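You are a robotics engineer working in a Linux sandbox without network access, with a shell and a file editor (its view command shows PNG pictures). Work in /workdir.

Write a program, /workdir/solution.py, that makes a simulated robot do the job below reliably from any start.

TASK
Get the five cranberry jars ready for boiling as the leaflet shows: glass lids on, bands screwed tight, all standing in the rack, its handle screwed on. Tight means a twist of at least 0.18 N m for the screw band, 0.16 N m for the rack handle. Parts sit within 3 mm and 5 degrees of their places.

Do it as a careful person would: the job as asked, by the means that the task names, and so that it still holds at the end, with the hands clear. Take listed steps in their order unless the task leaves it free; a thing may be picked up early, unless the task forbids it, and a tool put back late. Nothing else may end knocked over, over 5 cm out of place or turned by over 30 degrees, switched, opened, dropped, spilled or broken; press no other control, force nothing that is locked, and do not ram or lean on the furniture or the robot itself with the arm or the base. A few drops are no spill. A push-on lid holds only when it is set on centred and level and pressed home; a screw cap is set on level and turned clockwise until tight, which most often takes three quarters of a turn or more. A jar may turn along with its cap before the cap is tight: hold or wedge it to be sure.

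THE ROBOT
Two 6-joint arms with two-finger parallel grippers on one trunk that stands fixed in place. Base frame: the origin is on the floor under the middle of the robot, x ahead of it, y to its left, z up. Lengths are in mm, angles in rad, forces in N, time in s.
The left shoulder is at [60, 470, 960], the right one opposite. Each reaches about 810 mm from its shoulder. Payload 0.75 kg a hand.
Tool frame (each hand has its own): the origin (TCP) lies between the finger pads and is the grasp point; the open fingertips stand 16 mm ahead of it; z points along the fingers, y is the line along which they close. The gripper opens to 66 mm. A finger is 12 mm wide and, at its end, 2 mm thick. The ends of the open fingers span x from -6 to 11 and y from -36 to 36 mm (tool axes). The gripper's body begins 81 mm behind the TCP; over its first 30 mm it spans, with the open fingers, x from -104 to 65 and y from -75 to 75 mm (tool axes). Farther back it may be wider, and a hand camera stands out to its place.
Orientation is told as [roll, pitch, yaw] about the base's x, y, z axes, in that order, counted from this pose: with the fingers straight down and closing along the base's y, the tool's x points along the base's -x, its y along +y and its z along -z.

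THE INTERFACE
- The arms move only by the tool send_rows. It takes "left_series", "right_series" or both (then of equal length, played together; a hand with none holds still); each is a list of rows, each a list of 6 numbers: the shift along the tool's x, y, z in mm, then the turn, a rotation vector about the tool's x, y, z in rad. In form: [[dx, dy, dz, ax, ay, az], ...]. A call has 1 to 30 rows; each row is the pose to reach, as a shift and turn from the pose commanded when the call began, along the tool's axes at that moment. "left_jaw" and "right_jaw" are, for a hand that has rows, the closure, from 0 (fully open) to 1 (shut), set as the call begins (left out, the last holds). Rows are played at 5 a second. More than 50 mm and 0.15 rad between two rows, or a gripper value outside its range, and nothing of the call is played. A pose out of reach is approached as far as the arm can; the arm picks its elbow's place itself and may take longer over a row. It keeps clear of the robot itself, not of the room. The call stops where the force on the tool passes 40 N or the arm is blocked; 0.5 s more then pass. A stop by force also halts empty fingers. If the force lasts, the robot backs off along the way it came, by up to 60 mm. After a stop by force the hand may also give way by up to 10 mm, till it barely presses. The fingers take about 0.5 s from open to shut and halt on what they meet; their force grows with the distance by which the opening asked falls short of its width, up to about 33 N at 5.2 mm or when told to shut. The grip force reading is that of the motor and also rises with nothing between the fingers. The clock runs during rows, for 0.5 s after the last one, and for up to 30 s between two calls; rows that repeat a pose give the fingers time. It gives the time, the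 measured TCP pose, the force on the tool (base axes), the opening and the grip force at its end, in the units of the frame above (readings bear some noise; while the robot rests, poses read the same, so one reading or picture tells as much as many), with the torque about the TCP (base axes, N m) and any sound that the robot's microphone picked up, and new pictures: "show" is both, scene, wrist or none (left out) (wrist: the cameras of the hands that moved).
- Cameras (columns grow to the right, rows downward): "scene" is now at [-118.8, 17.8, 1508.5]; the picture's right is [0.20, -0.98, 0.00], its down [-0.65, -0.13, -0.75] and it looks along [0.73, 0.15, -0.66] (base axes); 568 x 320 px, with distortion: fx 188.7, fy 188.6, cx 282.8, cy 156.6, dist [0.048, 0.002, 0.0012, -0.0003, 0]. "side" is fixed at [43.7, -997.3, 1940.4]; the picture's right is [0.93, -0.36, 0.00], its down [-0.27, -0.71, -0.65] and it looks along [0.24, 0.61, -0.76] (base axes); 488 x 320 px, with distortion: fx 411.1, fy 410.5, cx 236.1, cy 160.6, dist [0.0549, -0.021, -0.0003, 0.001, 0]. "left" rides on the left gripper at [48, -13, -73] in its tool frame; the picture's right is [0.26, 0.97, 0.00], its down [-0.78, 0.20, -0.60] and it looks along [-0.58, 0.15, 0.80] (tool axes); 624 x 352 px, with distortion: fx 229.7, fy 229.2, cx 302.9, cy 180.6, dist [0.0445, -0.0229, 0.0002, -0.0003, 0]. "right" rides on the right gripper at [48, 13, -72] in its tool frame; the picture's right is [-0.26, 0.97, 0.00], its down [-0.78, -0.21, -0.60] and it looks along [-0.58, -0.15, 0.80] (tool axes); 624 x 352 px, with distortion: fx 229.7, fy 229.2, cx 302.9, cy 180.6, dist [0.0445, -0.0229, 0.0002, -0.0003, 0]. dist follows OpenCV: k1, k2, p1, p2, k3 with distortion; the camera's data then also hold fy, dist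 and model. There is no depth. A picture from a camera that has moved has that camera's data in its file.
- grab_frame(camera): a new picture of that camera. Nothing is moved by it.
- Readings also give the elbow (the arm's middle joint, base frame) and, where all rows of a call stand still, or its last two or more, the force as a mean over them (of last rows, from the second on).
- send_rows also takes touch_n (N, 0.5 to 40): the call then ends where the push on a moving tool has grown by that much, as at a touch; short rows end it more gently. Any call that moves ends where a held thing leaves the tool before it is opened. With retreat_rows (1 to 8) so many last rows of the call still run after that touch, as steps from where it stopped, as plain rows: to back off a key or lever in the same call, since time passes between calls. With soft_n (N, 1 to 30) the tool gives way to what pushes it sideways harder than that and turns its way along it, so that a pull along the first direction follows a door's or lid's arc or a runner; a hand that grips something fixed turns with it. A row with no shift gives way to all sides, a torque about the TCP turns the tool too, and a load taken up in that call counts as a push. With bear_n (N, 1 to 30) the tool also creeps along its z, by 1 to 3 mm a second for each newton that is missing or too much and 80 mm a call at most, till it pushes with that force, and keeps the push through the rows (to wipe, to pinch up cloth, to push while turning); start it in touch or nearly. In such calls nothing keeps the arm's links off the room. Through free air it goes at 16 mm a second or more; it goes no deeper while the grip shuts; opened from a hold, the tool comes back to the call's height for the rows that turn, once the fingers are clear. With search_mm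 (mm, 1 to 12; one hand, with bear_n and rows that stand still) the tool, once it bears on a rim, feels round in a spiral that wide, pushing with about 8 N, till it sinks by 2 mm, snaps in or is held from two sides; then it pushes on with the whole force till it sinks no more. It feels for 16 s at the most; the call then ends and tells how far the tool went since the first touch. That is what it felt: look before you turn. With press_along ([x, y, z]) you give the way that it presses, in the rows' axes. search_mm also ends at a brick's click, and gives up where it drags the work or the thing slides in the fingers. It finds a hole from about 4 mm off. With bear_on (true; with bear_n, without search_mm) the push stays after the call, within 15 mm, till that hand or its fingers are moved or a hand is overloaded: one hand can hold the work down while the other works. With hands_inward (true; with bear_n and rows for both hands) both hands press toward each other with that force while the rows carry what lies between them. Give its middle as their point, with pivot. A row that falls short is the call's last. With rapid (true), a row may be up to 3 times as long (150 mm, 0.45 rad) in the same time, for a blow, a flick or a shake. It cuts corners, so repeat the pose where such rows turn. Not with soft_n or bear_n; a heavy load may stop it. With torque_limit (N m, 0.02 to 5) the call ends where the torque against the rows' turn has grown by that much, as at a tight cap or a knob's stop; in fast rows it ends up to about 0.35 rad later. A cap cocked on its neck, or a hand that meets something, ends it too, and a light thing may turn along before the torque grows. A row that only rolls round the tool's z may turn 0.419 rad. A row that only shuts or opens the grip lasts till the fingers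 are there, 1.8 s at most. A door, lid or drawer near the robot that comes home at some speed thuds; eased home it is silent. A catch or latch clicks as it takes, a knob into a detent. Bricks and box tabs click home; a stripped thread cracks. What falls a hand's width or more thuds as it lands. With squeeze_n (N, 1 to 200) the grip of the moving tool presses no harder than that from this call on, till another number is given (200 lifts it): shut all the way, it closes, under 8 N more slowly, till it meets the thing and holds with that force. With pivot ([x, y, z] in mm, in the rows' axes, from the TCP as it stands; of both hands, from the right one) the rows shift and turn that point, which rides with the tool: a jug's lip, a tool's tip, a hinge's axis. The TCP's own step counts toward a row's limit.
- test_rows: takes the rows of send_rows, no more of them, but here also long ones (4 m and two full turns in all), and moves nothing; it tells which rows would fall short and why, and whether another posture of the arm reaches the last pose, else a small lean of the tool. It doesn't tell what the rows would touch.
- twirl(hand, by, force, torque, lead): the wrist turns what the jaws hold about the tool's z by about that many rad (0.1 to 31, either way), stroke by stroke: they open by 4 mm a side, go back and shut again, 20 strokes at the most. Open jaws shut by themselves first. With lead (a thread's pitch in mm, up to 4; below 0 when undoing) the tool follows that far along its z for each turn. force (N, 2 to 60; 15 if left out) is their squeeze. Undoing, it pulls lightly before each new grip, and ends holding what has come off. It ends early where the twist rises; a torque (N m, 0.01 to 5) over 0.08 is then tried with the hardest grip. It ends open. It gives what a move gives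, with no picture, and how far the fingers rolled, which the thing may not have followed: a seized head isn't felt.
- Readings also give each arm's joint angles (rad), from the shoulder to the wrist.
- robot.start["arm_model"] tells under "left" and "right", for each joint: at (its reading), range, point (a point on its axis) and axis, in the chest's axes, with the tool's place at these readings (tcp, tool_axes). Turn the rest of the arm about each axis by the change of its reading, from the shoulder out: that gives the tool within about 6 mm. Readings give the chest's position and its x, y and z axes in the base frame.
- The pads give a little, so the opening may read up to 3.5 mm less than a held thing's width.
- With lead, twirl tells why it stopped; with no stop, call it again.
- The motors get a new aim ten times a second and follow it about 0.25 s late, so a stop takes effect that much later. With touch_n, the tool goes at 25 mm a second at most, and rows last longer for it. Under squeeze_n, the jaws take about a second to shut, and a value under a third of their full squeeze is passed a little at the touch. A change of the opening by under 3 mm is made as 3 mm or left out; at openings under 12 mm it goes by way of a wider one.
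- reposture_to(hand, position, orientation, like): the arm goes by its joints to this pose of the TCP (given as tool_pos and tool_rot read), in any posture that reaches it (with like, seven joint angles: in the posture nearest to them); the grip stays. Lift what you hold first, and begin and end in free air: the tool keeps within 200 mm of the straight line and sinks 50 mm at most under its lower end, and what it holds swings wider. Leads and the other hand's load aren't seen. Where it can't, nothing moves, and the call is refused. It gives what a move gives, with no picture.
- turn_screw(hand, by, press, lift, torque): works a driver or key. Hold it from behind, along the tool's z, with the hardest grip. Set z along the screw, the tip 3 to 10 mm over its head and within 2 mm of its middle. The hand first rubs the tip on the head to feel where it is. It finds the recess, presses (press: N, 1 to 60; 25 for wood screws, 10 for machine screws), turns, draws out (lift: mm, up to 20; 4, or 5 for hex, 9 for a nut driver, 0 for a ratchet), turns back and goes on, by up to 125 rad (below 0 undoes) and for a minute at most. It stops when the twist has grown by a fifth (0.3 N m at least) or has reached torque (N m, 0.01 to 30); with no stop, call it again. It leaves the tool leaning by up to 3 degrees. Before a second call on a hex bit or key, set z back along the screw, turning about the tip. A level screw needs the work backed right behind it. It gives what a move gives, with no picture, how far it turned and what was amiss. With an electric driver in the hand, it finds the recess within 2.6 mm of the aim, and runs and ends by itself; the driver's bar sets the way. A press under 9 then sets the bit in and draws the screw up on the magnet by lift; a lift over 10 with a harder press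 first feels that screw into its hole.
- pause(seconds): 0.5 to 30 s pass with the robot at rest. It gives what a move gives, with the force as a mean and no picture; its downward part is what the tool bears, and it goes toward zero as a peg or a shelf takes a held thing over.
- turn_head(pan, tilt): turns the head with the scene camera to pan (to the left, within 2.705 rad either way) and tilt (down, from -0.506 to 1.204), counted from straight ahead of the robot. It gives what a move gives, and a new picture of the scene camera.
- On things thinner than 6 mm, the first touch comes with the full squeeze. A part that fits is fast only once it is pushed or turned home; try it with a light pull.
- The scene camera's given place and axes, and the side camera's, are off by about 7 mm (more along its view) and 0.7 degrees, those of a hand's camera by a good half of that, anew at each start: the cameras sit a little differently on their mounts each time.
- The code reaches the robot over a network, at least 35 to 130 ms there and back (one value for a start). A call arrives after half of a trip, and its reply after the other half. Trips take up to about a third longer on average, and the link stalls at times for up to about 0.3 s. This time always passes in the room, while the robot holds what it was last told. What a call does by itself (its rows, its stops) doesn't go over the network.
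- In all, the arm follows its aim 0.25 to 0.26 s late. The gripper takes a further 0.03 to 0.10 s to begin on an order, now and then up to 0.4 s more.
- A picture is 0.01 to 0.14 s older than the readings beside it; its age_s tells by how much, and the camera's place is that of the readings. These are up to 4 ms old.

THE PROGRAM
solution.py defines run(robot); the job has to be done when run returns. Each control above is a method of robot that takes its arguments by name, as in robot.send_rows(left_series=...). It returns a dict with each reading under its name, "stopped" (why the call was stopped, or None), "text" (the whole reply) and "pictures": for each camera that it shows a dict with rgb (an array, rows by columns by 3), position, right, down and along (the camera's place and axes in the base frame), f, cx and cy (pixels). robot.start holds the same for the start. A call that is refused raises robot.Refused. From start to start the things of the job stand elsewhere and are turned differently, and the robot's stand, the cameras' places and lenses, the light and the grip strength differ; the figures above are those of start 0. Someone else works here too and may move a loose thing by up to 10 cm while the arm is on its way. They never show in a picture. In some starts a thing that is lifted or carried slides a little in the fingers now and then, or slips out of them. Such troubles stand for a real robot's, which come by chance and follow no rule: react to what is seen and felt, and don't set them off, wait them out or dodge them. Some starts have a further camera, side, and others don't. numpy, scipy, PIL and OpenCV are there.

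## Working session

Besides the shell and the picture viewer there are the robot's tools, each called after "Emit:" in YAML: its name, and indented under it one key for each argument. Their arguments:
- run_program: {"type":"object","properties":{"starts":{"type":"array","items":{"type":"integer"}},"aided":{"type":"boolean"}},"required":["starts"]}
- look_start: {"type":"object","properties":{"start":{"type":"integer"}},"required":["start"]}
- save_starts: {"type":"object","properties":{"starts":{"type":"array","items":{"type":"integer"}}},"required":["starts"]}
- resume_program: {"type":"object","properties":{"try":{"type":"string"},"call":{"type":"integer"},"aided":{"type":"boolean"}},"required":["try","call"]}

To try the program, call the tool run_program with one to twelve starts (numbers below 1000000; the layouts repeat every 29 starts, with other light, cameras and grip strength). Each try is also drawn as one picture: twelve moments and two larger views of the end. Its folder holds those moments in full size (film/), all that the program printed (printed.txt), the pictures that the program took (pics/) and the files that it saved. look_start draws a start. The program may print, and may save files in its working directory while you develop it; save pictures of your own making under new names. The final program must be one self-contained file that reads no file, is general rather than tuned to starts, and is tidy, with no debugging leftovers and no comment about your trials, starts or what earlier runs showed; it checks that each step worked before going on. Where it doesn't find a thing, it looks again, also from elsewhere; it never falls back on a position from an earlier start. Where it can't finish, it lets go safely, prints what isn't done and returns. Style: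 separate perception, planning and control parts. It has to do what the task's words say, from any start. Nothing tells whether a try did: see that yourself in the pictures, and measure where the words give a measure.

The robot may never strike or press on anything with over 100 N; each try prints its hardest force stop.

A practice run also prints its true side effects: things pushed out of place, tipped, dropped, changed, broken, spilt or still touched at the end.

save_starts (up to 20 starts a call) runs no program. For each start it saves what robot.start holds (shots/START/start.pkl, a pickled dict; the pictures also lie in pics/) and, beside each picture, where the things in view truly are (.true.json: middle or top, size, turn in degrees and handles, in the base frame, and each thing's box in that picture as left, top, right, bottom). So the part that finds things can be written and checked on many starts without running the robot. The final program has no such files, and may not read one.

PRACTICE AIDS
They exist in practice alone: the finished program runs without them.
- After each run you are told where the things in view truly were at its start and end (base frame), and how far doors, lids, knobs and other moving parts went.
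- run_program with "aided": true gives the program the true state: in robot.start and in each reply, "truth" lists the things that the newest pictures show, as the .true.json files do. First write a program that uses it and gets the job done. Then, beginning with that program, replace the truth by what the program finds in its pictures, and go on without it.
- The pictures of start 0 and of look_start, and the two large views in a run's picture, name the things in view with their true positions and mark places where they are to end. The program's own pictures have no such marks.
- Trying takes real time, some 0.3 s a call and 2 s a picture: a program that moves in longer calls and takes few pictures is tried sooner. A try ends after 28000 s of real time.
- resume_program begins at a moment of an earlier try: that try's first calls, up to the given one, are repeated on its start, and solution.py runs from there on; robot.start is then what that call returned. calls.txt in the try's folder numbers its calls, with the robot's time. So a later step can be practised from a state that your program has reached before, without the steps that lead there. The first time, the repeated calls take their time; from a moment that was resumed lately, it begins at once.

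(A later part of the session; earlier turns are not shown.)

Emit:
run_program:
  starts: [127,129,141,89,90,101,102,103]

```text
start 127: the program ran to its end; ended at 896 s after 445 calls; force stops 0; side effects: wash shorts was pushed out of place; picture: runs/030_start127/film.png
truly, at the start (base frame, mm): preserving rack middle [569.0, 73.0, 756.0], turned -91.0 degrees; cranberry jar middle [625.0, 316.0, 785.0], turned 72.0 degrees; glass sealing lid middle [623.0, -139.0, 757.0], turned -90.0 degrees; cranberry jar middle [623.0, 239.0, 785.0], turned -90.0 degrees; glass sealing lid middle [452.0, -128.0, 757.0], turned 164.0 degrees; cranberry jar middle [465.0, 403.0, 785.0], turned 169.0 degrees; glass sealing lid middle [630.0, -296.0, 757.0], turned -150.0 degrees; cranberry jar middle [535.0, 325.0, 785.0], turned -90.0 degrees; glass sealing lid middle [535.0, -139.0, 757.0], turned -90.0 degrees; cranberry jar middle [535.0, 239.0, 785.0], turned -90.0 degrees; glass sealing lid middle [535.0, -225.0, 757.0], turned -90.0 degrees; screw band middle [447.0, 325.0, 761.0], turned -90.0 degrees; screw band middle [447.0, 239.0, 761.0], turned -90.0 degrees; screw band middle [444.0, -218.0, 761.0], turned 139.0 degrees; screw band middle [543.0, -303.0, 761.0], turned -157.0 degrees; screw band middle [447.0, -311.0, 761.0], turned -90.0 degrees
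truly, at the end (base frame, mm): preserving rack middle [306.0, -4.0, 756.0], turned -81.0 degrees; cranberry jar middle [317.0, 66.0, 783.0], turned -80.0 degrees; glass sealing lid middle [375.0, 5.0, 817.0], turned -140.0 degrees; cranberry jar middle [242.0, 29.0, 783.0], turned -112.0 degrees; glass sealing lid middle [255.0, -55.0, 817.0], turned -175.0 degrees; cranberry jar middle [376.0, 6.0, 783.0], turned 100.0 degrees; glass sealing lid middle [316.0, 66.0, 817.0], turned 115.0 degrees; cranberry jar middle [338.0, -67.0, 783.0], turned 72.0 degrees; glass sealing lid middle [338.0, -67.0, 817.0], turned 132.0 degrees; cranberry jar middle [255.0, -55.0, 783.0], turned -126.0 degrees; glass sealing lid middle [242.0, 29.0, 817.0], turned -72.0 degrees; screw band middle [317.0, 66.0, 816.0], turned -9.0 degrees; screw band middle [242.0, 29.0, 816.0], turned 128.0 degrees; screw band middle [255.0, -55.0, 816.0], turned 69.0 degrees; screw band middle [376.0, 6.0, 816.0], turned 136.0 degrees; screw band middle [338.0, -67.0, 816.0], turned 47.0 degrees
Done: five closed jars stand in the rack, and its handle is on.

start 129: the program ran to its end; ended at 968 s after 515 calls; force stops 0; side effects: none; picture: runs/030_start129/film.png
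truly, at the start (base frame, mm): preserving rack middle [555.0, 74.0, 756.0], turned -88.0 degrees; cranberry jar middle [623.0, 375.0, 785.0], turned -90.0 degrees; glass sealing lid middle [639.0, -92.0, 757.0], turned 107.0 degrees; cranberry jar middle [623.0, 289.0, 785.0], turned -90.0 degrees; glass sealing lid middle [623.0, -175.0, 757.0], turned -90.0 degrees; cranberry jar middle [535.0, 461.0, 785.0], turned -90.0 degrees; glass sealing lid middle [645.0, -249.0, 757.0], turned 42.0 degrees; cranberry jar middle [469.0, 367.0, 785.0], turned 31.0 degrees; glass sealing lid middle [535.0, -89.0, 757.0], turned -90.0 degrees; cranberry jar middle [535.0, 289.0, 785.0], turned -90.0 degrees; glass sealing lid middle [517.0, -195.0, 757.0], turned -90.0 degrees; screw band middle [322.0, 389.0, 755.0], turned 135.0 degrees; screw band middle [447.0, 289.0, 761.0], turned -90.0 degrees; screw band middle [447.0, -89.0, 761.0], turned -90.0 degrees; screw band middle [447.0, -175.0, 761.0], turned -90.0 degrees; screw band middle [468.0, -261.0, 761.0], turned 91.0 degrees
truly, at the end (base frame, mm): preserving rack middle [306.0, -5.0, 756.0], turned -85.0 degrees; cranberry jar middle [376.0, 1.0, 783.0], turned 172.0 degrees; glass sealing lid middle [243.0, 32.0, 817.0], turned -89.0 degrees; cranberry jar middle [244.0, 32.0, 783.0], turned 66.0 degrees; glass sealing lid middle [377.0, 1.0, 817.0], turned 151.0 degrees; cranberry jar middle [320.0, 64.0, 783.0], turned 100.0 degrees; glass sealing lid middle [320.0, 64.0, 817.0], turned -46.0 degrees; cranberry jar middle [334.0, -72.0, 783.0], turned -165.0 degrees; glass sealing lid middle [252.0, -54.0, 817.0], turned -112.0 degrees; cranberry jar middle [252.0, -54.0, 783.0], turned 173.0 degrees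; glass sealing lid middle [333.0, -71.0, 817.0], turned 141.0 degrees; screw band middle [376.0, 1.0, 816.0], turned -29.0 degrees; screw band middle [320.0, 64.0, 816.0], turned -3.0 degrees; screw band middle [252.0, -54.0, 816.0], turned 145.0 degrees; screw band middle [334.0, -72.0, 816.0], turned 39.0 degrees; screw band middle [244.0, 32.0, 816.0], turned -132.0 degrees
Once more, as the lid slipped out of the fingers
Once more, as the fingers did not get round the thing
Done: five closed jars stand in the rack, and its handle is on.

start 141: the program ran to its end; ended at 915 s after 449 calls; force stops 0; side effects: none; picture: runs/030_start141/film.png
truly, at the start (base frame, mm): preserving rack middle [570.0, 110.0, 756.0], turned -88.0 degrees; cranberry jar middle [623.0, 375.0, 785.0], turned -90.0 degrees; glass sealing lid middle [623.0, -89.0, 757.0], turned -90.0 degrees; cranberry jar middle [623.0, 289.0, 785.0], turned -90.0 degrees; glass sealing lid middle [623.0, -175.0, 757.0], turned -90.0 degrees; cranberry jar middle [565.0, 457.0, 785.0], turned -2.0 degrees; glass sealing lid middle [623.0, -261.0, 757.0], turned -90.0 degrees; cranberry jar middle [535.0, 375.0, 785.0], turned -90.0 degrees; glass sealing lid middle [535.0, -89.0, 757.0], turned -90.0 degrees; cranberry jar middle [535.0, 289.0, 785.0], turned -90.0 degrees; glass sealing lid middle [536.0, -246.0, 757.0], turned -176.0 degrees; screw band middle [447.0, 375.0, 761.0], turned -90.0 degrees; screw band middle [433.0, 293.0, 761.0], turned -81.0 degrees; screw band middle [447.0, -89.0, 761.0], turned -90.0 degrees; screw band middle [447.0, -175.0, 761.0], turned -90.0 degrees; screw band middle [447.0, -261.0, 761.0], turned -90.0 degrees
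truly, at the end (base frame, mm): preserving rack middle [299.0, 3.0, 756.0], turned -81.0 degrees; cranberry jar middle [369.0, 14.0, 783.0], turned -150.0 degrees; glass sealing lid middle [332.0, -62.0, 817.0], turned -134.0 degrees; cranberry jar middle [235.0, 36.0, 783.0], turned -164.0 degrees; glass sealing lid middle [368.0, 15.0, 817.0], turned -141.0 degrees; cranberry jar middle [310.0, 74.0, 783.0], turned -34.0 degrees; glass sealing lid middle [310.0, 74.0, 817.0], turned -39.0 degrees; cranberry jar middle [332.0, -61.0, 783.0], turned -138.0 degrees; glass sealing lid middle [249.0, -48.0, 817.0], turned -61.0 degrees; cranberry jar middle [249.0, -48.0, 783.0], turned -135.0 degrees; glass sealing lid middle [235.0, 35.0, 817.0], turned -139.0 degrees; screw band middle [369.0, 14.0, 816.0], turned 169.0 degrees; screw band middle [310.0, 74.0, 816.0], turned 151.0 degrees; screw band middle [249.0, -48.0, 816.0], turned -175.0 degrees; screw band middle [332.0, -61.0, 816.0], turned -172.0 degrees; screw band middle [235.0, 36.0, 816.0], turned -153.0 degrees
Once more, as the fingers did not get round the thing
Once more, as the lid is not where it was
Once more, as the fingers did not get round the thing
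Done: five closed jars stand in the rack, and its handle is on.

start 89: the program ran to its end; ended at 855 s after 460 calls; force stops 0; side effects: none; picture: runs/030_start89/film.png
truly, at the start (base frame, mm): preserving rack middle [495.0, 70.0, 756.0], turned -89.0 degrees; cranberry jar middle [623.0, 325.0, 785.0], turned -90.0 degrees; glass sealing lid middle [623.0, -139.0, 757.0], turned -90.0 degrees; cranberry jar middle [623.0, 239.0, 785.0], turned -90.0 degrees; glass sealing lid middle [551.0, -325.0, 757.0], turned -93.0 degrees; cranberry jar middle [535.0, 411.0, 785.0], turned -90.0 degrees; glass sealing lid middle [646.0, -297.0, 757.0], turned -47.0 degrees; cranberry jar middle [535.0, 325.0, 785.0], turned -90.0 degrees; glass sealing lid middle [535.0, -139.0, 757.0], turned -90.0 degrees; cranberry jar middle [535.0, 239.0, 785.0], turned -90.0 degrees; glass sealing lid middle [553.0, -251.0, 757.0], turned 42.0 degrees; screw band middle [433.0, 381.0, 761.0], turned -163.0 degrees; screw band middle [447.0, 239.0, 761.0], turned -90.0 degrees; screw band middle [447.0, -139.0, 761.0], turned -90.0 degrees; screw band middle [447.0, -225.0, 761.0], turned -90.0 degrees; screw band middle [447.0, -311.0, 761.0], turned -90.0 degrees
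truly, at the end (base frame, mm): preserving rack middle [303.0, 7.0, 756.0], turned -88.0 degrees; cranberry jar middle [375.0, 10.0, 783.0], turned 135.0 degrees; glass sealing lid middle [329.0, -60.0, 817.0], turned 54.0 degrees; cranberry jar middle [243.0, 46.0, 783.0], turned -123.0 degrees; glass sealing lid middle [375.0, 9.0, 817.0], turned -57.0 degrees; cranberry jar middle [322.0, 76.0, 783.0], turned -127.0 degrees; glass sealing lid middle [323.0, 76.0, 817.0], turned 14.0 degrees; cranberry jar middle [328.0, -61.0, 783.0], turned 74.0 degrees; glass sealing lid middle [248.0, -39.0, 817.0], turned -78.0 degrees; cranberry jar middle [248.0, -39.0, 783.0], turned -147.0 degrees; glass sealing lid middle [244.0, 46.0, 817.0], turned 76.0 degrees; screw band middle [322.0, 76.0, 816.0], turned 58.0 degrees; screw band middle [243.0, 46.0, 816.0], turned 127.0 degrees; screw band middle [248.0, -39.0, 816.0], turned 178.0 degrees; screw band middle [328.0, -61.0, 816.0], turned 18.0 degrees; screw band middle [375.0, 10.0, 816.0], turned -157.0 degrees
Done: five closed jars stand in the rack, and its handle is on.

start 90: the program ran to its end; ended at 930 s after 459 calls; force stops 0; side effects: none; picture: runs/030_start90/film.png
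truly, at the start (base frame, mm): preserving rack middle [564.0, 114.0, 756.0], turned -89.0 degrees; cranberry jar middle [623.0, 375.0, 785.0], turned -90.0 degrees; glass sealing lid middle [623.0, -89.0, 757.0], turned -90.0 degrees; cranberry jar middle [624.0, 302.0, 785.0], turned -177.0 degrees; glass sealing lid middle [646.0, -163.0, 757.0], turned 32.0 degrees; cranberry jar middle [458.0, 423.0, 785.0], turned 169.0 degrees; glass sealing lid middle [604.0, -269.0, 757.0], turned 81.0 degrees; cranberry jar middle [535.0, 375.0, 785.0], turned -90.0 degrees; glass sealing lid middle [535.0, -89.0, 757.0], turned -90.0 degrees; cranberry jar middle [535.0, 289.0, 785.0], turned -90.0 degrees; glass sealing lid middle [528.0, -225.0, 757.0], turned 72.0 degrees; screw band middle [281.0, 377.0, 755.0], turned -80.0 degrees; screw band middle [447.0, 289.0, 761.0], turned -90.0 degrees; screw band middle [447.0, -89.0, 761.0], turned -90.0 degrees; screw band middle [447.0, -175.0, 761.0], turned -90.0 degrees; screw band middle [447.0, -261.0, 761.0], turned -90.0 degrees
truly, at the end (base frame, mm): preserving rack middle [317.0, 12.0, 756.0], turned -82.0 degrees; cranberry jar middle [329.0, 81.0, 783.0], turned -147.0 degrees; glass sealing lid middle [253.0, 45.0, 817.0], turned -103.0 degrees; cranberry jar middle [253.0, 45.0, 783.0], turned 165.0 degrees; glass sealing lid middle [388.0, 21.0, 817.0], turned -35.0 degrees; cranberry jar middle [387.0, 21.0, 783.0], turned 76.0 degrees; glass sealing lid middle [330.0, 81.0, 817.0], turned 87.0 degrees; cranberry jar middle [348.0, -53.0, 783.0], turned 56.0 degrees; glass sealing lid middle [266.0, -38.0, 817.0], turned 145.0 degrees; cranberry jar middle [265.0, -38.0, 783.0], turned 85.0 degrees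; glass sealing lid middle [348.0, -53.0, 817.0], turned -71.0 degrees; screw band middle [387.0, 21.0, 816.0], turned 121.0 degrees; screw band middle [329.0, 81.0, 816.0], turned 105.0 degrees; screw band middle [265.0, -38.0, 816.0], turned 49.0 degrees; screw band middle [348.0, -53.0, 816.0], turned 19.0 degrees; screw band middle [253.0, 45.0, 816.0], turned -152.0 degrees
Done: five closed jars stand in the rack, and its handle is on.

start 101: the program ran to its end; ended at 883 s after 452 calls; force stops 0; side effects: none; picture: runs/030_start101/film.png
truly, at the start (base frame, mm): preserving rack middle [553.0, 7.0, 756.0], turned -88.0 degrees; cranberry jar middle [623.0, 275.0, 785.0], turned -90.0 degrees; glass sealing lid middle [623.0, -189.0, 757.0], turned -90.0 degrees; cranberry jar middle [623.0, 189.0, 785.0], turned -90.0 degrees; glass sealing lid middle [640.0, -256.0, 757.0], turned -11.0 degrees; cranberry jar middle [482.0, 368.0, 785.0], turned -171.0 degrees; glass sealing lid middle [588.0, -348.0, 757.0], turned 179.0 degrees; cranberry jar middle [535.0, 275.0, 785.0], turned -90.0 degrees; glass sealing lid middle [522.0, -178.0, 757.0], turned 117.0 degrees; cranberry jar middle [535.0, 189.0, 785.0], turned -90.0 degrees; glass sealing lid middle [535.0, -275.0, 757.0], turned -90.0 degrees; screw band middle [332.0, 289.0, 755.0], turned -69.0 degrees; screw band middle [447.0, 189.0, 761.0], turned -90.0 degrees; screw band middle [447.0, -189.0, 761.0], turned -90.0 degrees; screw band middle [447.0, -275.0, 761.0], turned -90.0 degrees; screw band middle [500.0, -367.0, 761.0], turned -76.0 degrees
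truly, at the end (base frame, mm): preserving rack middle [300.0, 11.0, 756.0], turned -88.0 degrees; cranberry jar middle [319.0, 80.0, 783.0], turned 99.0 degrees; glass sealing lid middle [242.0, 52.0, 817.0], turned -123.0 degrees; cranberry jar middle [241.0, 52.0, 783.0], turned -56.0 degrees; glass sealing lid middle [370.0, 13.0, 817.0], turned 30.0 degrees; cranberry jar middle [370.0, 14.0, 783.0], turned 115.0 degrees; glass sealing lid middle [318.0, 79.0, 817.0], turned 83.0 degrees; cranberry jar middle [324.0, -57.0, 783.0], turned -174.0 degrees; glass sealing lid middle [244.0, -35.0, 817.0], turned 132.0 degrees; cranberry jar middle [244.0, -35.0, 783.0], turned -142.0 degrees; glass sealing lid middle [324.0, -58.0, 817.0], turned -99.0 degrees; screw band middle [319.0, 80.0, 816.0], turned 27.0 degrees; screw band middle [241.0, 52.0, 816.0], turned 139.0 degrees; screw band middle [244.0, -35.0, 816.0], turned -170.0 degrees; screw band middle [324.0, -57.0, 816.0], turned 164.0 degrees; screw band middle [370.0, 14.0, 816.0], turned -126.0 degrees
Done: five closed jars stand in the rack, and its handle is on.

start 102: the program ran to its end; ended at 851 s after 450 calls; force stops 0; side effects: none; picture: runs/030_start102/film.png
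truly, at the start (base frame, mm): preserving rack middle [575.0, 37.0, 756.0], turned -89.0 degrees; cranberry jar middle [623.0, 325.0, 785.0], turned -90.0 degrees; glass sealing lid middle [623.0, -133.0, 757.0], turned -89.0 degrees; cranberry jar middle [623.0, 239.0, 785.0], turned -90.0 degrees; glass sealing lid middle [624.0, -219.0, 757.0], turned -89.0 degrees; cranberry jar middle [535.0, 411.0, 785.0], turned -90.0 degrees; glass sealing lid middle [626.0, -305.0, 757.0], turned -89.0 degrees; cranberry jar middle [535.0, 325.0, 785.0], turned -90.0 degrees; glass sealing lid middle [535.0, -135.0, 757.0], turned -89.0 degrees; cranberry jar middle [535.0, 239.0, 785.0], turned -90.0 degrees; glass sealing lid middle [536.0, -221.0, 757.0], turned -89.0 degrees; screw band middle [293.0, 334.0, 755.0], turned 117.0 degrees; screw band middle [447.0, 239.0, 761.0], turned -90.0 degrees; screw band middle [447.0, -137.0, 761.0], turned -89.0 degrees; screw band middle [448.0, -223.0, 761.0], turned -89.0 degrees; screw band middle [450.0, -309.0, 761.0], turned -89.0 degrees
truly, at the end (base frame, mm): preserving rack middle [305.0, 8.0, 756.0], turned -85.0 degrees; cranberry jar middle [375.0, 15.0, 783.0], turned 123.0 degrees; glass sealing lid middle [243.0, 44.0, 817.0], turned -148.0 degrees; cranberry jar middle [242.0, 45.0, 783.0], turned -142.0 degrees; glass sealing lid middle [376.0, 15.0, 817.0], turned -89.0 degrees; cranberry jar middle [319.0, 78.0, 783.0], turned 127.0 degrees; glass sealing lid middle [320.0, 78.0, 817.0], turned -176.0 degrees; cranberry jar middle [333.0, -58.0, 783.0], turned -178.0 degrees; glass sealing lid middle [252.0, -41.0, 817.0], turned -81.0 degrees; cranberry jar middle [252.0, -40.0, 783.0], turned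 -150.0 degrees; glass sealing lid middle [334.0, -58.0, 817.0], turned -120.0 degrees; screw band middle [319.0, 78.0, 816.0], turned -147.0 degrees; screw band middle [242.0, 45.0, 816.0], turned 107.0 degrees; screw band middle [252.0, -40.0, 816.0], turned 175.0 degrees; screw band middle [333.0, -58.0, 816.0], turned 137.0 degrees; screw band middle [375.0, 15.0, 816.0], turned 168.0 degrees
Done: five closed jars stand in the rack, and its handle is on.

start 103: the program ran to its end; ended at 864 s after 478 calls; force stops 0; side effects: none; picture: runs/030_start103/film.png
truly, at the start (base frame, mm): preserving rack middle [557.0, 91.0, 756.0], turned -99.0 degrees; cranberry jar middle [623.0, 375.0, 785.0], turned -90.0 degrees; glass sealing lid middle [631.0, -109.0, 757.0], turned 148.0 degrees; cranberry jar middle [623.0, 289.0, 785.0], turned -90.0 degrees; glass sealing lid middle [646.0, -264.0, 757.0], turned -169.0 degrees; cranberry jar middle [523.0, 459.0, 785.0], turned -141.0 degrees; glass sealing lid middle [574.0, -270.0, 757.0], turned 92.0 degrees; cranberry jar middle [535.0, 375.0, 785.0], turned -90.0 degrees; glass sealing lid middle [535.0, -89.0, 757.0], turned -90.0 degrees; cranberry jar middle [535.0, 289.0, 785.0], turned -90.0 degrees; glass sealing lid middle [633.0, -191.0, 757.0], turned 16.0 degrees; screw band middle [447.0, 375.0, 761.0], turned -90.0 degrees; screw band middle [447.0, 289.0, 761.0], turned -90.0 degrees; screw band middle [447.0, -89.0, 761.0], turned -90.0 degrees; screw band middle [447.0, -175.0, 761.0], turned -90.0 degrees; screw band middle [447.0, -261.0, 761.0], turned -90.0 degrees
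truly, at the end (base frame, mm): preserving rack middle [307.0, 4.0, 756.0], turned -102.0 degrees; cranberry jar middle [377.0, -12.0, 783.0], turned 115.0 degrees; glass sealing lid middle [243.0, -24.0, 817.0], turned -40.0 degrees; cranberry jar middle [315.0, -67.0, 783.0], turned -124.0 degrees; glass sealing lid middle [342.0, 67.0, 817.0], turned -122.0 degrees; cranberry jar middle [343.0, 66.0, 783.0], turned -180.0 degrees; glass sealing lid middle [259.0, 57.0, 817.0], turned 17.0 degrees; cranberry jar middle [258.0, 57.0, 783.0], turned 109.0 degrees; glass sealing lid middle [315.0, -68.0, 817.0], turned -85.0 degrees; cranberry jar middle [243.0, -25.0, 783.0], turned 77.0 degrees; glass sealing lid middle [377.0, -12.0, 817.0], turned -28.0 degrees; screw band middle [343.0, 66.0, 816.0], turned 124.0 degrees; screw band middle [258.0, 57.0, 816.0], turned 13.0 degrees; screw band middle [315.0, -67.0, 816.0], turned 135.0 degrees; screw band middle [243.0, -25.0, 816.0], turned 41.0 degrees; screw band middle [377.0, -12.0, 816.0], turned -165.0 degrees
Done: five closed jars stand in the rack, and its handle is on.
```

```bash
cd /workdir; grep -n "STEP.*set_handle" runs/030_start127/trace.txt; grep -A75 "STEP.*set_handle" runs/030_start127/trace.txt | cut -c1-190; python3 dev/lp.py 030_start127 -l | tr ' ' '\n' | tail -22 | tr '\n' ' '
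```

```text
545:STEP 353 set_handle
STEP 353 set_handle
354 r t695(1700) set_handle.fetch_handle.locate_handle.take_arm.park n20 tip [ 317.3 -235.8  929.2] z(0.003 0.006) q6 -1.52 F [3. 3. 0.] Tz 0.04 w 65.7  
355 r t700(1709) set_handle.fetch_handle.locate_handle.take_arm.park n24 tip [ 287.3 -441.2 1002.6] z(-0.010 -0.003) q6 0.00 F [ 2.  0. -1.] Tz 0.02 w 65.7  
356 l t703(1716) set_handle.fetch_handle.locate_handle.look n10 tip [554.8 447.9 891.1] z(0.006 -0.001) q6 -0.70 F [-8.  1. -0.] Tz 0.05 w 65.7 PIC 
357 l t707(1724) set_handle.fetch_handle.locate_handle.look n16 tip [552.9 425.4 885.5] z(-0.002 -0.001) q6 0.74 F [-1. -0.  1.] Tz -0.07 w 65.7 PIC 
    handle handle [549.7 484.2 764.9] ax(0.374 -0.927) m0.85
358 l t712(1734) set_handle.fetch_handle.take_handle.look n20 tip [569.8 436.8 808.8] z(0.001 0.001) q6 -1.10 F [-7.  0.  0.] Tz 0.06 w 65.7 PIC 
359 l t714(1738) set_handle.fetch_handle.take_handle.pick_up.take.move n5 tip [571.7 436.3 764.8] z(0.008 0.001) q6 -1.11 F [ 0. -1.  1.] Tz 0.02 w 31.7  
360 l t715(1740) set_handle.fetch_handle.take_handle.pick_up.take.lower n5 tip [568.2 436.5 758.1] z(-0.007 0.001) q6 -1.10 F [-1.  0.  2.] Tz -0.03 w 31.7  
    lower off [-1.2 -0.2  0.5]
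361 l t717(1746) set_handle.fetch_handle.take_handle.pick_up.take.grip n3 tip [568.5 436.6 757.6] z(-0.007 0.001) q6 -1.10 F [0. 0. 2.] Tz 0.02 w 6.8  
362 l t718(1761) set_handle.fetch_handle.shift.move n5 tip [567.5 436.8 818. ] z(-0.006 -0.004) q6 -1.10 F [-0.  1. -4.] Tz -0.01 w 6.8  
    meets cloth True
363 l t722(1801) set_handle.fetch_handle.free_socket.look n13 tip [528.3 480.1 946.5] z(-0.009 -0.861) q6 -1.68 F [-6. -3. -1.] Tz 0.05 w 6.8 PIC 
    bare True
364 l t726(1852) set_handle.fetch_handle.free_socket.flick n18 tip [530.5 482.1 948.6] z(-0.010 -0.865) q6 -1.68 F [ 4.  1. -1.] Tz 0.03 w 6.8  
365 l t727(1863) set_handle.fetch_handle.free_socket.look n2 tip [527.2 480.2 950.6] z(-0.012 -0.868) q6 -1.68 F [ 6.  3. -2.] Tz -0.03 w 6.8 PIC 
    bare True
366 l t731(1910) set_handle.fetch_handle.free_socket.flick n18 tip [525.9 479.2 953.7] z(-0.010 -0.867) q6 -1.69 F [ 6.  2. -2.] Tz 0.03 w 6.8  
367 l t732(1920) set_handle.fetch_handle.free_socket.look n2 tip [526.2 479.4 950.7] z(-0.012 -0.867) q6 -1.68 F [-7. -3. -1.] Tz -0.01 w 6.8 PIC 
    bare True
368 l t736(1977) set_handle.fetch_handle.free_socket.flick n18 tip [531.8 478.7 946.6] z(-0.015 -0.870) q6 -1.66 F [ 7.  2. -2.] Tz 0.01 w 6.8  
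369 l t738(1990) set_handle.fetch_handle.free_socket.look n2 tip [529.6 479.8 952.6] z(-0.003 -0.868) q6 -1.68 F [ 8.  4. -1.] Tz -0.01 w 6.8 PIC 
    bare True
370 l t742(2050) set_handle.fetch_handle.free_socket.flick n18 tip [531.4 480.1 956.2] z(-0.001 -0.865) q6 -1.67 F [ 6.  2. -1.] Tz 0.03 w 6.8  
371 l t743(2061) set_handle.fetch_handle.free_socket.look n2 tip [530.7 480.2 953.5] z(-0.004 -0.864) q6 -1.67 F [ 1. -1.  0.] Tz 0.04 w 6.8 PIC 
    bare True
372 l t747(2104) set_handle.fetch_handle.free_socket.flick n18 tip [531.9 478.2 949.9] z(-0.007 -0.867) q6 -1.67 F [2. 1. 0.] Tz 0.0 w 6.8  
373 l t748(2115) set_handle.fetch_handle.free_socket.look n2 tip [529.7 478.3 948.7] z(-0.010 -0.867) q6 -1.67 F [ 8.  2. -2.] Tz 0.14 w 6.8 PIC 
    bare True
374 l t752(2156) set_handle.fetch_handle.free_socket.flick n18 tip [529.  477.5 951.9] z(-0.004 -0.869) q6 -1.67 F [ 6.  3. -1.] Tz 0.03 w 6.8  
375 l t753(2168) set_handle.fetch_handle.free_socket.look n2 tip [528.2 477.7 950.9] z(-0.006 -0.867) q6 -1.68 F [-5. -3. -1.] Tz 0.08 w 6.8 PIC 
    bare True
376 l t758(2213) set_handle.fetch_handle.hand_over n19 tip [331.8  12.5 913.4] z(0.003 -0.680) q6 -1.30 F [-3.  4. -1.] Tz 0.03 w 6.8  
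377 r t763(2236) set_handle.fetch_handle.hand_over n21 tip [ 330.  -110.2 1037.5] z(-0.019 0.704) q6 -1.24 F [-3. -2. -1.] Tz 0.05 w 65.7  
378 r t764(2241) set_handle.fetch_handle.hand_over n6 tip [332.6 -56.4 987. ] z(-0.013 0.706) q6 -1.27 F [-3. -3.  1.] Tz 0.07 w 65.7 PIC 
379 r t766(2251) set_handle.fetch_handle.hand_over.move n6 tip [328.6 -24.7 951.8] z(-0.008 0.715) q6 -1.33 F [-3. -3. -0.] Tz 0.03 w 65.7  
380 r t768(2253) set_handle.fetch_handle.hand_over.grip n3 tip [329.6 -23.8 952.3] z(-0.004 0.717) q6 -1.34 F [-2. -2.  0.] Tz -0.07 w 32.5  
381 l t769(2255) set_handle.fetch_handle.hand_over.grip n2 tip [333.   10.8 914.1] z(0.005 -0.684) q6 -1.31 F [-2.  3.  0.] Tz -0.06 w 39.8  
382 l t771(2258) set_handle.fetch_handle.hand_over.shift.move n5 tip [331.2  56.7 964.5] z(0.003 -0.683) q6 -1.26 F [ 4. -4. -1.] Tz 0.03 w 39.8  
383 l t776(2267) set_handle.fetch_handle.hand_over.park n23 tip [ 286.6  442.4 1002.9] z(-0.010 -0.007) q6 -0.00 F [ 3. -2.  2.] Tz -0.05 w 39.8  
384 r t781(2274) set_handle.insert.aim_at_stud.look n20 tip [ 300.2 -107.8  947.2] z(-0.008 0.240) q6 -2.39 F [-0.  0. -3.] Tz -0.07 w 32.5  
385 r t783(2281) set_handle.insert.aim_at_stud.look n10 tip [ 283.4 -146.1  950.5] z(-0.009 0.001) q6 -2.87 F [ 0. -0. -2.] Tz -0.08 w 32.5 PIC 
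386 r t785(2286) set_handle.insert.aim_at_stud.look n7 tip [305.5   4.6 951. ] z(-0.001 -0.004) q6 -2.86 F [-3. -8. -3.] Tz 0.01 w 32.5 PIC 
    held handle [  3.6   0.  119.9] ax(-0.006 -0.000) m0.52 -> handle [  6.2  -2.3 118.9] ax(-0.038 0.016) m0.52  est [304.5   5.3 909.2]
    rack True rack [301.9   0.4 745.1] ax(-0.003 0.002) m0.69 yaw8.6 
387 r t787(2289) set_handle.insert n7 tip [304.    0.5 879.8] z(-0.012 -0.036) q6 -2.86 F [-0.  1.  2.] Tz 0.03 w 32.5  
388 r t790(2293) set_handle.insert.lower n8 tip [302.8   1.9 869.7] z(-0.014 -0.042) q6 -2.85 F [-2. -6.  8.] Tz -0.01 w 32.5  
    lower off [-0.6  0.4  6.4]
389 r t791(2296) set_handle.insert.hoist n3 tip [302.9   2.2 880. ] z(-0.008 -0.030) q6 -2.85 F [ 3.  6. -2.] Tz 0.01 w 32.5  
390 r t793(2300) set_handle.insert.lower n8 tip [304.3   1.8 869.7] z(-0.006 -0.041) q6 -2.85 F [-1. -4.  8.] Tz 0.05 w 32.5  
    lower off [1.7 0.4 6.4]
391 r t794(2302) set_handle.insert.hoist n3 tip [304.2   2.  878.9] z(-0.005 -0.035) q6 -2.85 F [ 3.  5. -1.] Tz 0.01 w 32.5  
392 r t796(2306) set_handle.insert.lower n7 tip [304.2   3.4 869.8] z(-0.009 -0.037) q6 -2.85 F [-3. -4.  7.] Tz 0.0 w 32.5  
    lower off [1.3 2.5 6.5]
393 r t798(2309) set_handle.insert.hoist n3 tip [302.7   0.8 876.1] z(-0.012 -0.041) q6 -2.85 F [ 0.  2. -4.] Tz 0.0 w 32.5  
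394 r t801(2315) set_handle.insert.aim_at_stud.look n12 tip [ 282.5 -147.2  945.7] z(-0.020 -0.032) q6 -2.86 F [ 4.  5. -1.] Tz 0.0 w 32.5 PIC 
395 r t803(2319) set_handle.insert.aim_at_stud.look n7 tip [305.3   0.6 950. ] z(-0.011 -0.035) q6 -2.87 F [-4. -7. -4.] Tz -0.04 w 32.5 PIC 
    held handle [  6.2  -2.3 118.9] ax(-0.038 0.016) m0.52 -> handle [  2.3   0.1 118.5] ax(0.003 -0.005) m0.55  est [303.8  -1.7 908.8]
    rack True rack [302.2   0.3 745.1] ax(-0.003 0.003) m0.75 yaw8.7 
396 r t805(2322) set_handle.insert n7 tip [302.7   0.6 878.4] z(-0.001 0.006) q6 -2.86 F [-1. -2.  0.] Tz 0.02 w 32.5  
397 r t807(2326) set_handle.insert.lower n7 tip [302.8   1.6 864.9] z(-0.003 -0.004) q6 -2.86 F [1. 0. 1.] Tz 0.0 w 32.5  
    lower off [-0.7 -0.2  2. ]
398 r t808(2331) set_handle.insert.lower n5 tip [302.3   1.7 861.6] z(-0.005 -0.009) q6 -2.86 F [-2. -2.  4.] Tz -0.08 w 32.5  
    lower off [-1.3 -0.7  2.2]
399 r t812(2341) set_handle.stroke.roll n11 tip [300.5  -1.2 861.1] z(0.006 0.004) q6 -0.12 F [3. 5. 2.] Tz 0.07 w 32.5  
400 r t813(2344) set_handle.stroke.press n2 tip [300.5  -1.2 861.1] z(0.006 0.004) q6 -0.11 F [ 0. -1.  5.] Tz 0.03 w 32.5  
401 r t816(2351) set_handle.stroke.roll n10 tip [301.1   1.8 860.6] z(-0.002 -0.013) q6 2.44 F [-1. -4.  7.] Tz 0.1 w 32.5  
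402 r t817(2353) set_handle.stroke.relax n2 tip [301.    1.7 860.7] z(-0.002 -0.014) q6 2.45 F [ 1.  0. -4.] Tz 0.03 w 32.5  
    stroke False
403 r t818(2358) set_handle.hoist n3 tip [299.9  -0.4 860.8] z(-0.005 -0.024) q6 2.45 F [  5.   9. -15.] Tz -0.01 w 32.5  
404 r t819(2361) set_handle.relax n2 tip [299.9  -0.5 860.8] z(-0.005 -0.024) q6 2.45 F [-1. -1. -7.] Tz -0.03 w 32.5  
405 r t820(2363) set_handle.let_go.grip n2 tip [299.9  -0.4 860.9] z(-0.004 -0.024) q6 2.45 F [ 1.  0. -1.] Tz 0.0 w 66.0  
406 r t822(2366) set_handle.let_go n5 tip [300.6   0.8 912.5] z(-0.001 -0.021) q6 2.45 F [-0. -0. -2.] Tz -0.02 w 66.0 PIC 
STEP 406 tighten_handle right
407 r t827(2372) tighten_handle.look n20 tip [297.2  -4.3 913.6] z(-0.002 -0.013) q6 0.48 F [ 3.  6. -0.] Tz -0.06 w 66.0  
292r:tighten_band.look 318r:tighten_band.let_go 320r:tighten_band.look 353r:tighten_band.let_go 356l:set_handle.fetch_handle.locate_handle.look 357l:set_handle.fetch_handle.locate_handle.look 358l:set_handle.fetch_handle.take_handle.look 363l:set_handle.fetch_handle.free_socket.look 365l:set_handle.fetch_handle.free_socket.look 367l:set_handle.fetch_handle.free_socket.look 369l:set_handle.fetch_handle.free_socket.look 371l:set_handle.fetch_handle.free_socket.look 373l:set_handle.fetch_handle.free_socket.look 375l:set_handle.fetch_handle.free_socket.look 378r:set_handle.fetch_handle.hand_over 385r:set_handle.insert.aim_at_stud.look 386r:set_handle.insert.aim_at_stud.look 394r:set_handle.insert.aim_at_stud.look 395r:set_handle.insert.aim_at_stud.look 406r:set_handle.let_go 409r:tighten_handle.look 442r:tighten_handle.let_go 
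```

```bash
cd /workdir; python3 dev/lp.py 030_start127 356 358 363 365 369 375 378 385 386 -c 3 -s 1
```

```text
(no output)
```

View /workdir/view/a.png

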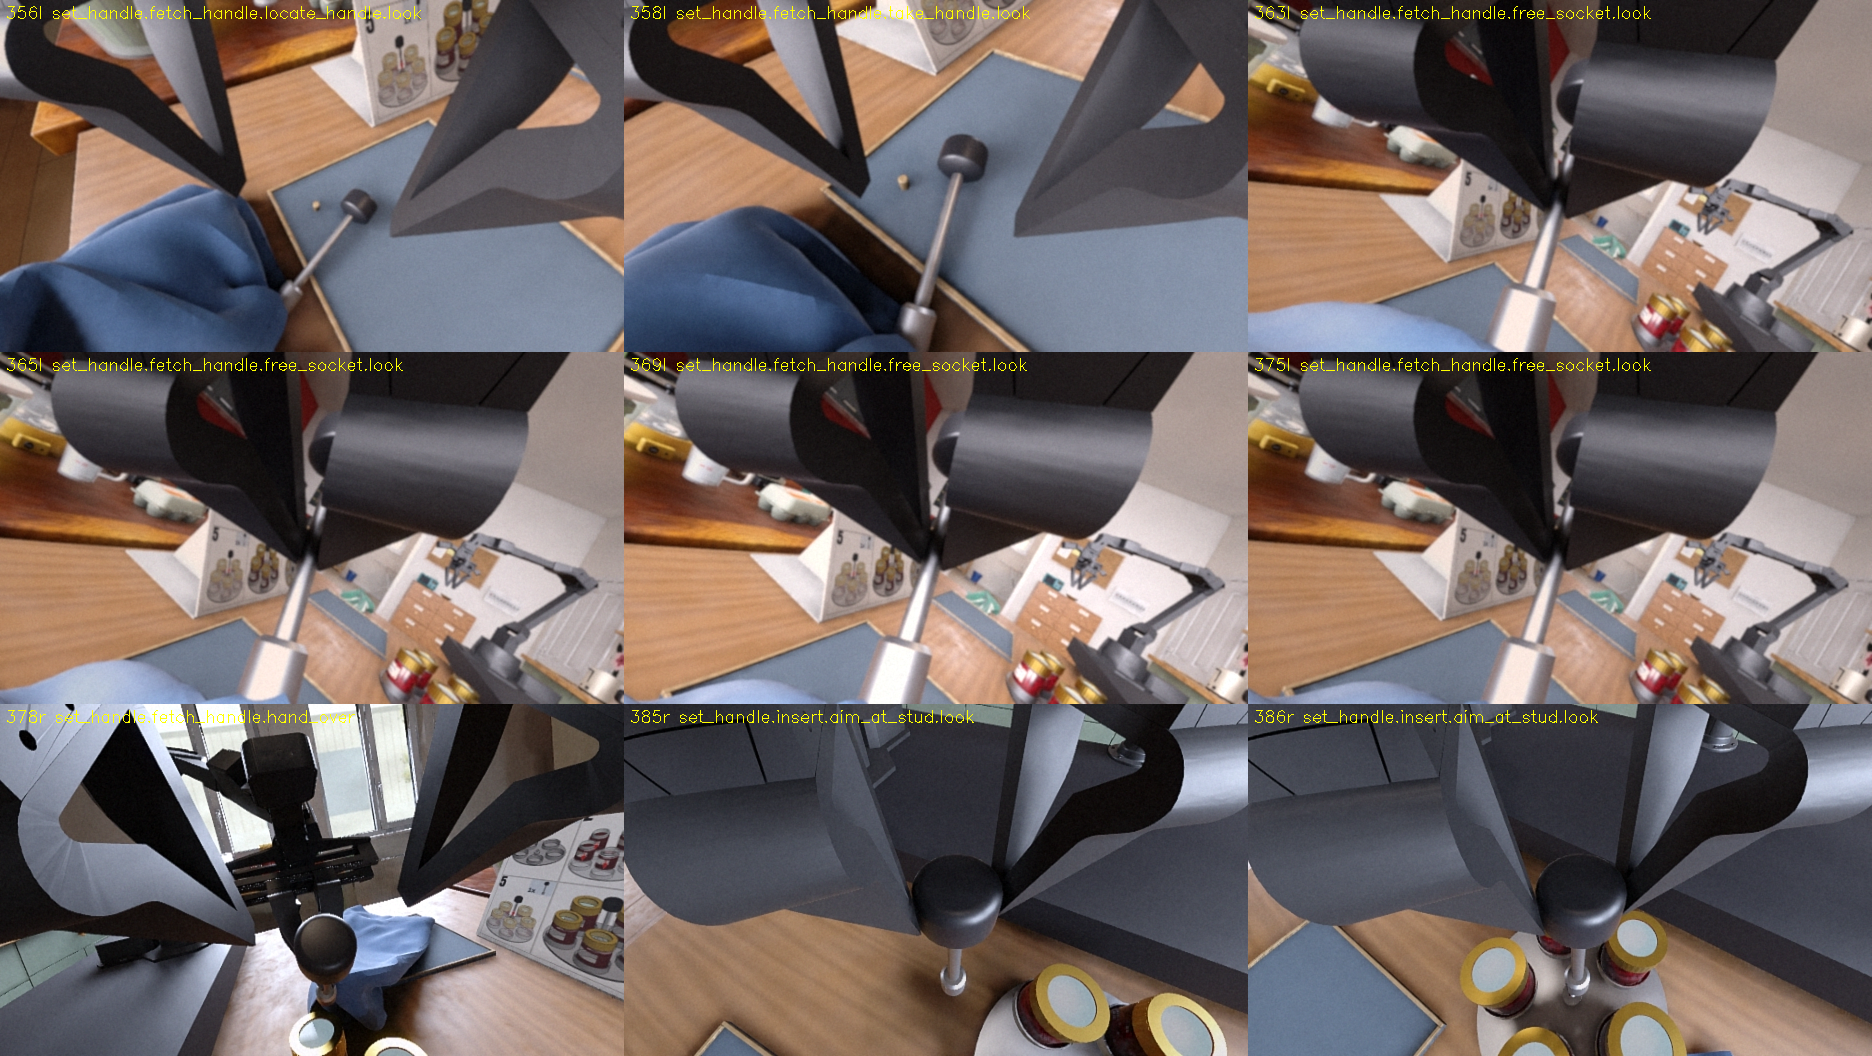

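View /workdir/runs/030_start127/film.png

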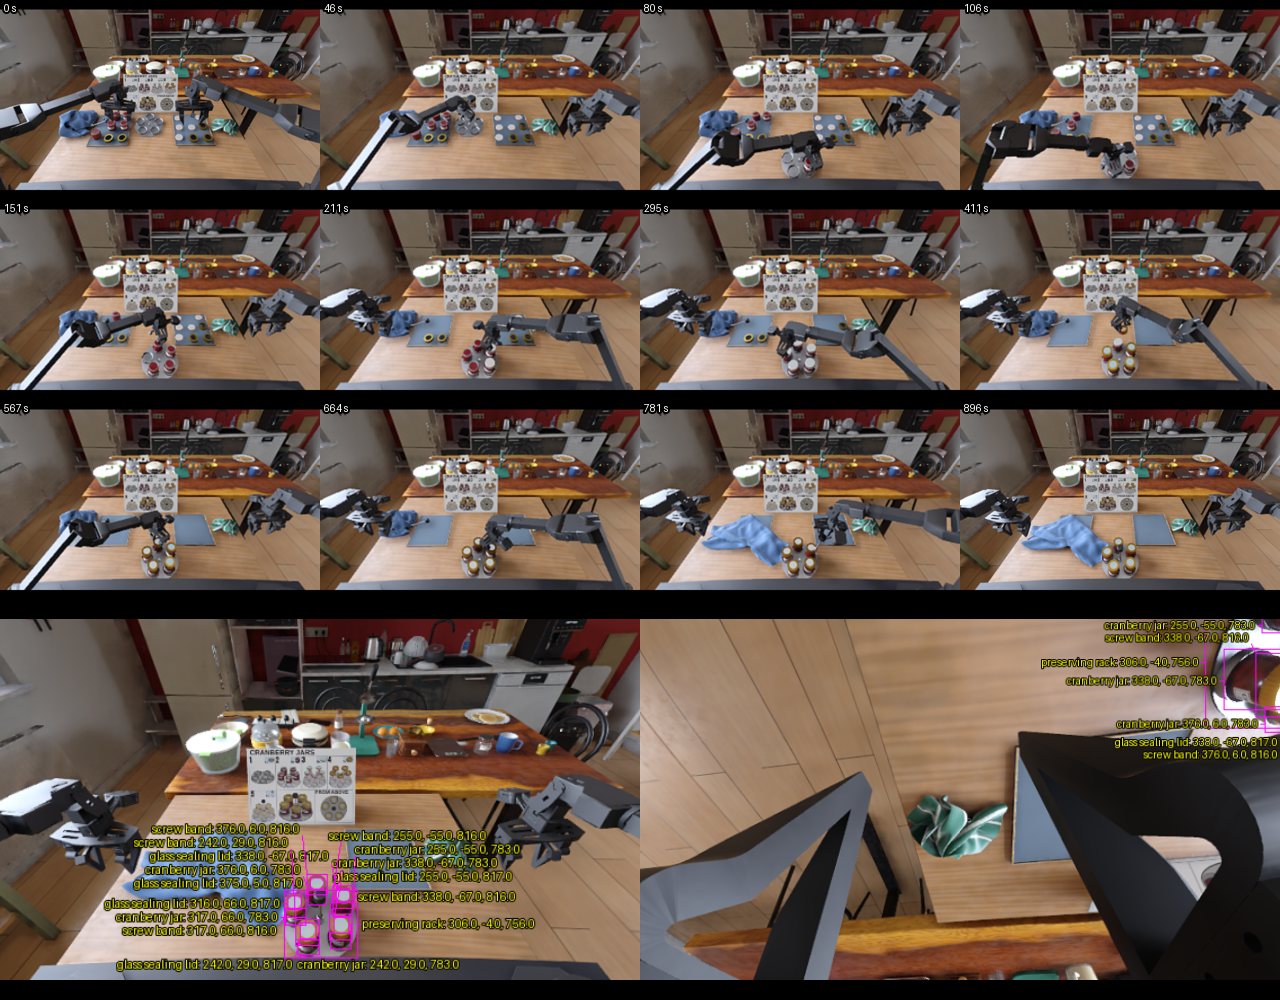

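```bash
cd /workdir; cat dev/resume.py; cat /tmp/res87.py | cut -c1-250 | tail -20; cat dev/build.sh; grep -n "" runs/030_start127/calls.txt | sed -n '350,366p' | cut -c1-120
```

```text
"""dev/resume.py RUN idx : builds a practice solution.py that goes on from that STEP of the run (resume_program call=idx)"""
import sys,pickle,os
S=pickle.load(open(f'/workdir/runs/{sys.argv[1]}/states.pkl','rb'))[int(sys.argv[2])]
open('/tmp/res.py','w').write('_S = '+repr(S)+'''
def _thing(p): return None if p is None else Thing({s.name: s for s in (JAR, LID, BAND, RACK, HANDLE)}[p[0]], np.array(p[1]), np.array(p[2]), p[3], tuple(p[4]))
def _ci(c, side, start):
    a = _S['arms'][side]; c.side, c.offsets, c.mount = side, np.array(a['o']), Camera(tuple(np.array(x) for x in a['lens']), np.array(a['p']), np.array(a['R']))
Calibration.__init__ = _ci
def survey(job):
    w = job.world; w.loose, w.rack, w.handle = [_thing(t) for t in _S['loose']], _thing(_S['rack']), _thing(_S['handle'])
    for h, m in job.arms.items(): m.lag = np.array(_S['arms'][h]['lag'])
def draw_rack(job): pass
Job.survey, Job.draw_rack = survey, draw_rack
''')
os.system('/workdir/dev/build.sh d /tmp/res.py')
_S = {'loose': [], 'rack': ('rack', [317.8037115163603, 10.527904860678335, 744.571014872268], [0.002912988842878189, 0.0044325233321823275, 0.9999859335175226], 0.08086194699793435, (4, 4, 4, 4, 4)), 'handle': ('handle', [643.0773694600961, 544.1499
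def _thing(p): return None if p is None else Thing({s.name: s for s in (JAR, LID, BAND, RACK, HANDLE)}[p[0]], np.array(p[1]), np.array(p[2]), p[3], tuple(p[4]))
def _ci(c, side, start):
    a = _S['arms'][side]; c.side, c.offsets, c.mount = side, np.array(a['o']), Camera(tuple(np.array(x) for x in a['lens']), np.array(a['p']), np.array(a['R']))
Calibration.__init__ = _ci
def survey(job):
    w = job.world; w.loose, w.rack, w.handle = [_thing(t) for t in _S['loose']], _thing(_S['rack']), _thing(_S['handle'])
    for h, m in job.arms.items(): m.lag = np.array(_S['arms'][h]['lag'])
def draw_rack(job): pass
Job.survey, Job.draw_rack = survey, draw_rack
#!/bin/sh
# dev/build.sh        -> final solution.py ;  dev/build.sh d [extra.py] -> with practice logging
cd /workdir
if [ "$1" = d ]; then cat src/*.py dev/debug.py $2 > solution.py; else cat src/*.py > solution.py; fi
python3 -c "import ast;ast.parse(open('solution.py').read())" && wc -l solution.py
350:350 686.0 s send_rows
351:351 687.1 s send_rows
352:352 688.3 s send_rows
353:353 689.9 s send_rows
354:354 694.7 s send_rows
355:355 700.2 s send_rows
356:356 702.8 s send_rows
357:357 706.7 s send_rows
358:358 711.9 s send_rows
359:359 713.6 s send_rows
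360:360 715.2 s send_rows
361:361 716.6 s send_rows
362:362 718.3 s send_rows
363:363 721.6 s send_rows
364:364 725.9 s send_rows
365:365 726.9 s send_rows
366:366 731.1 s send_rows
```

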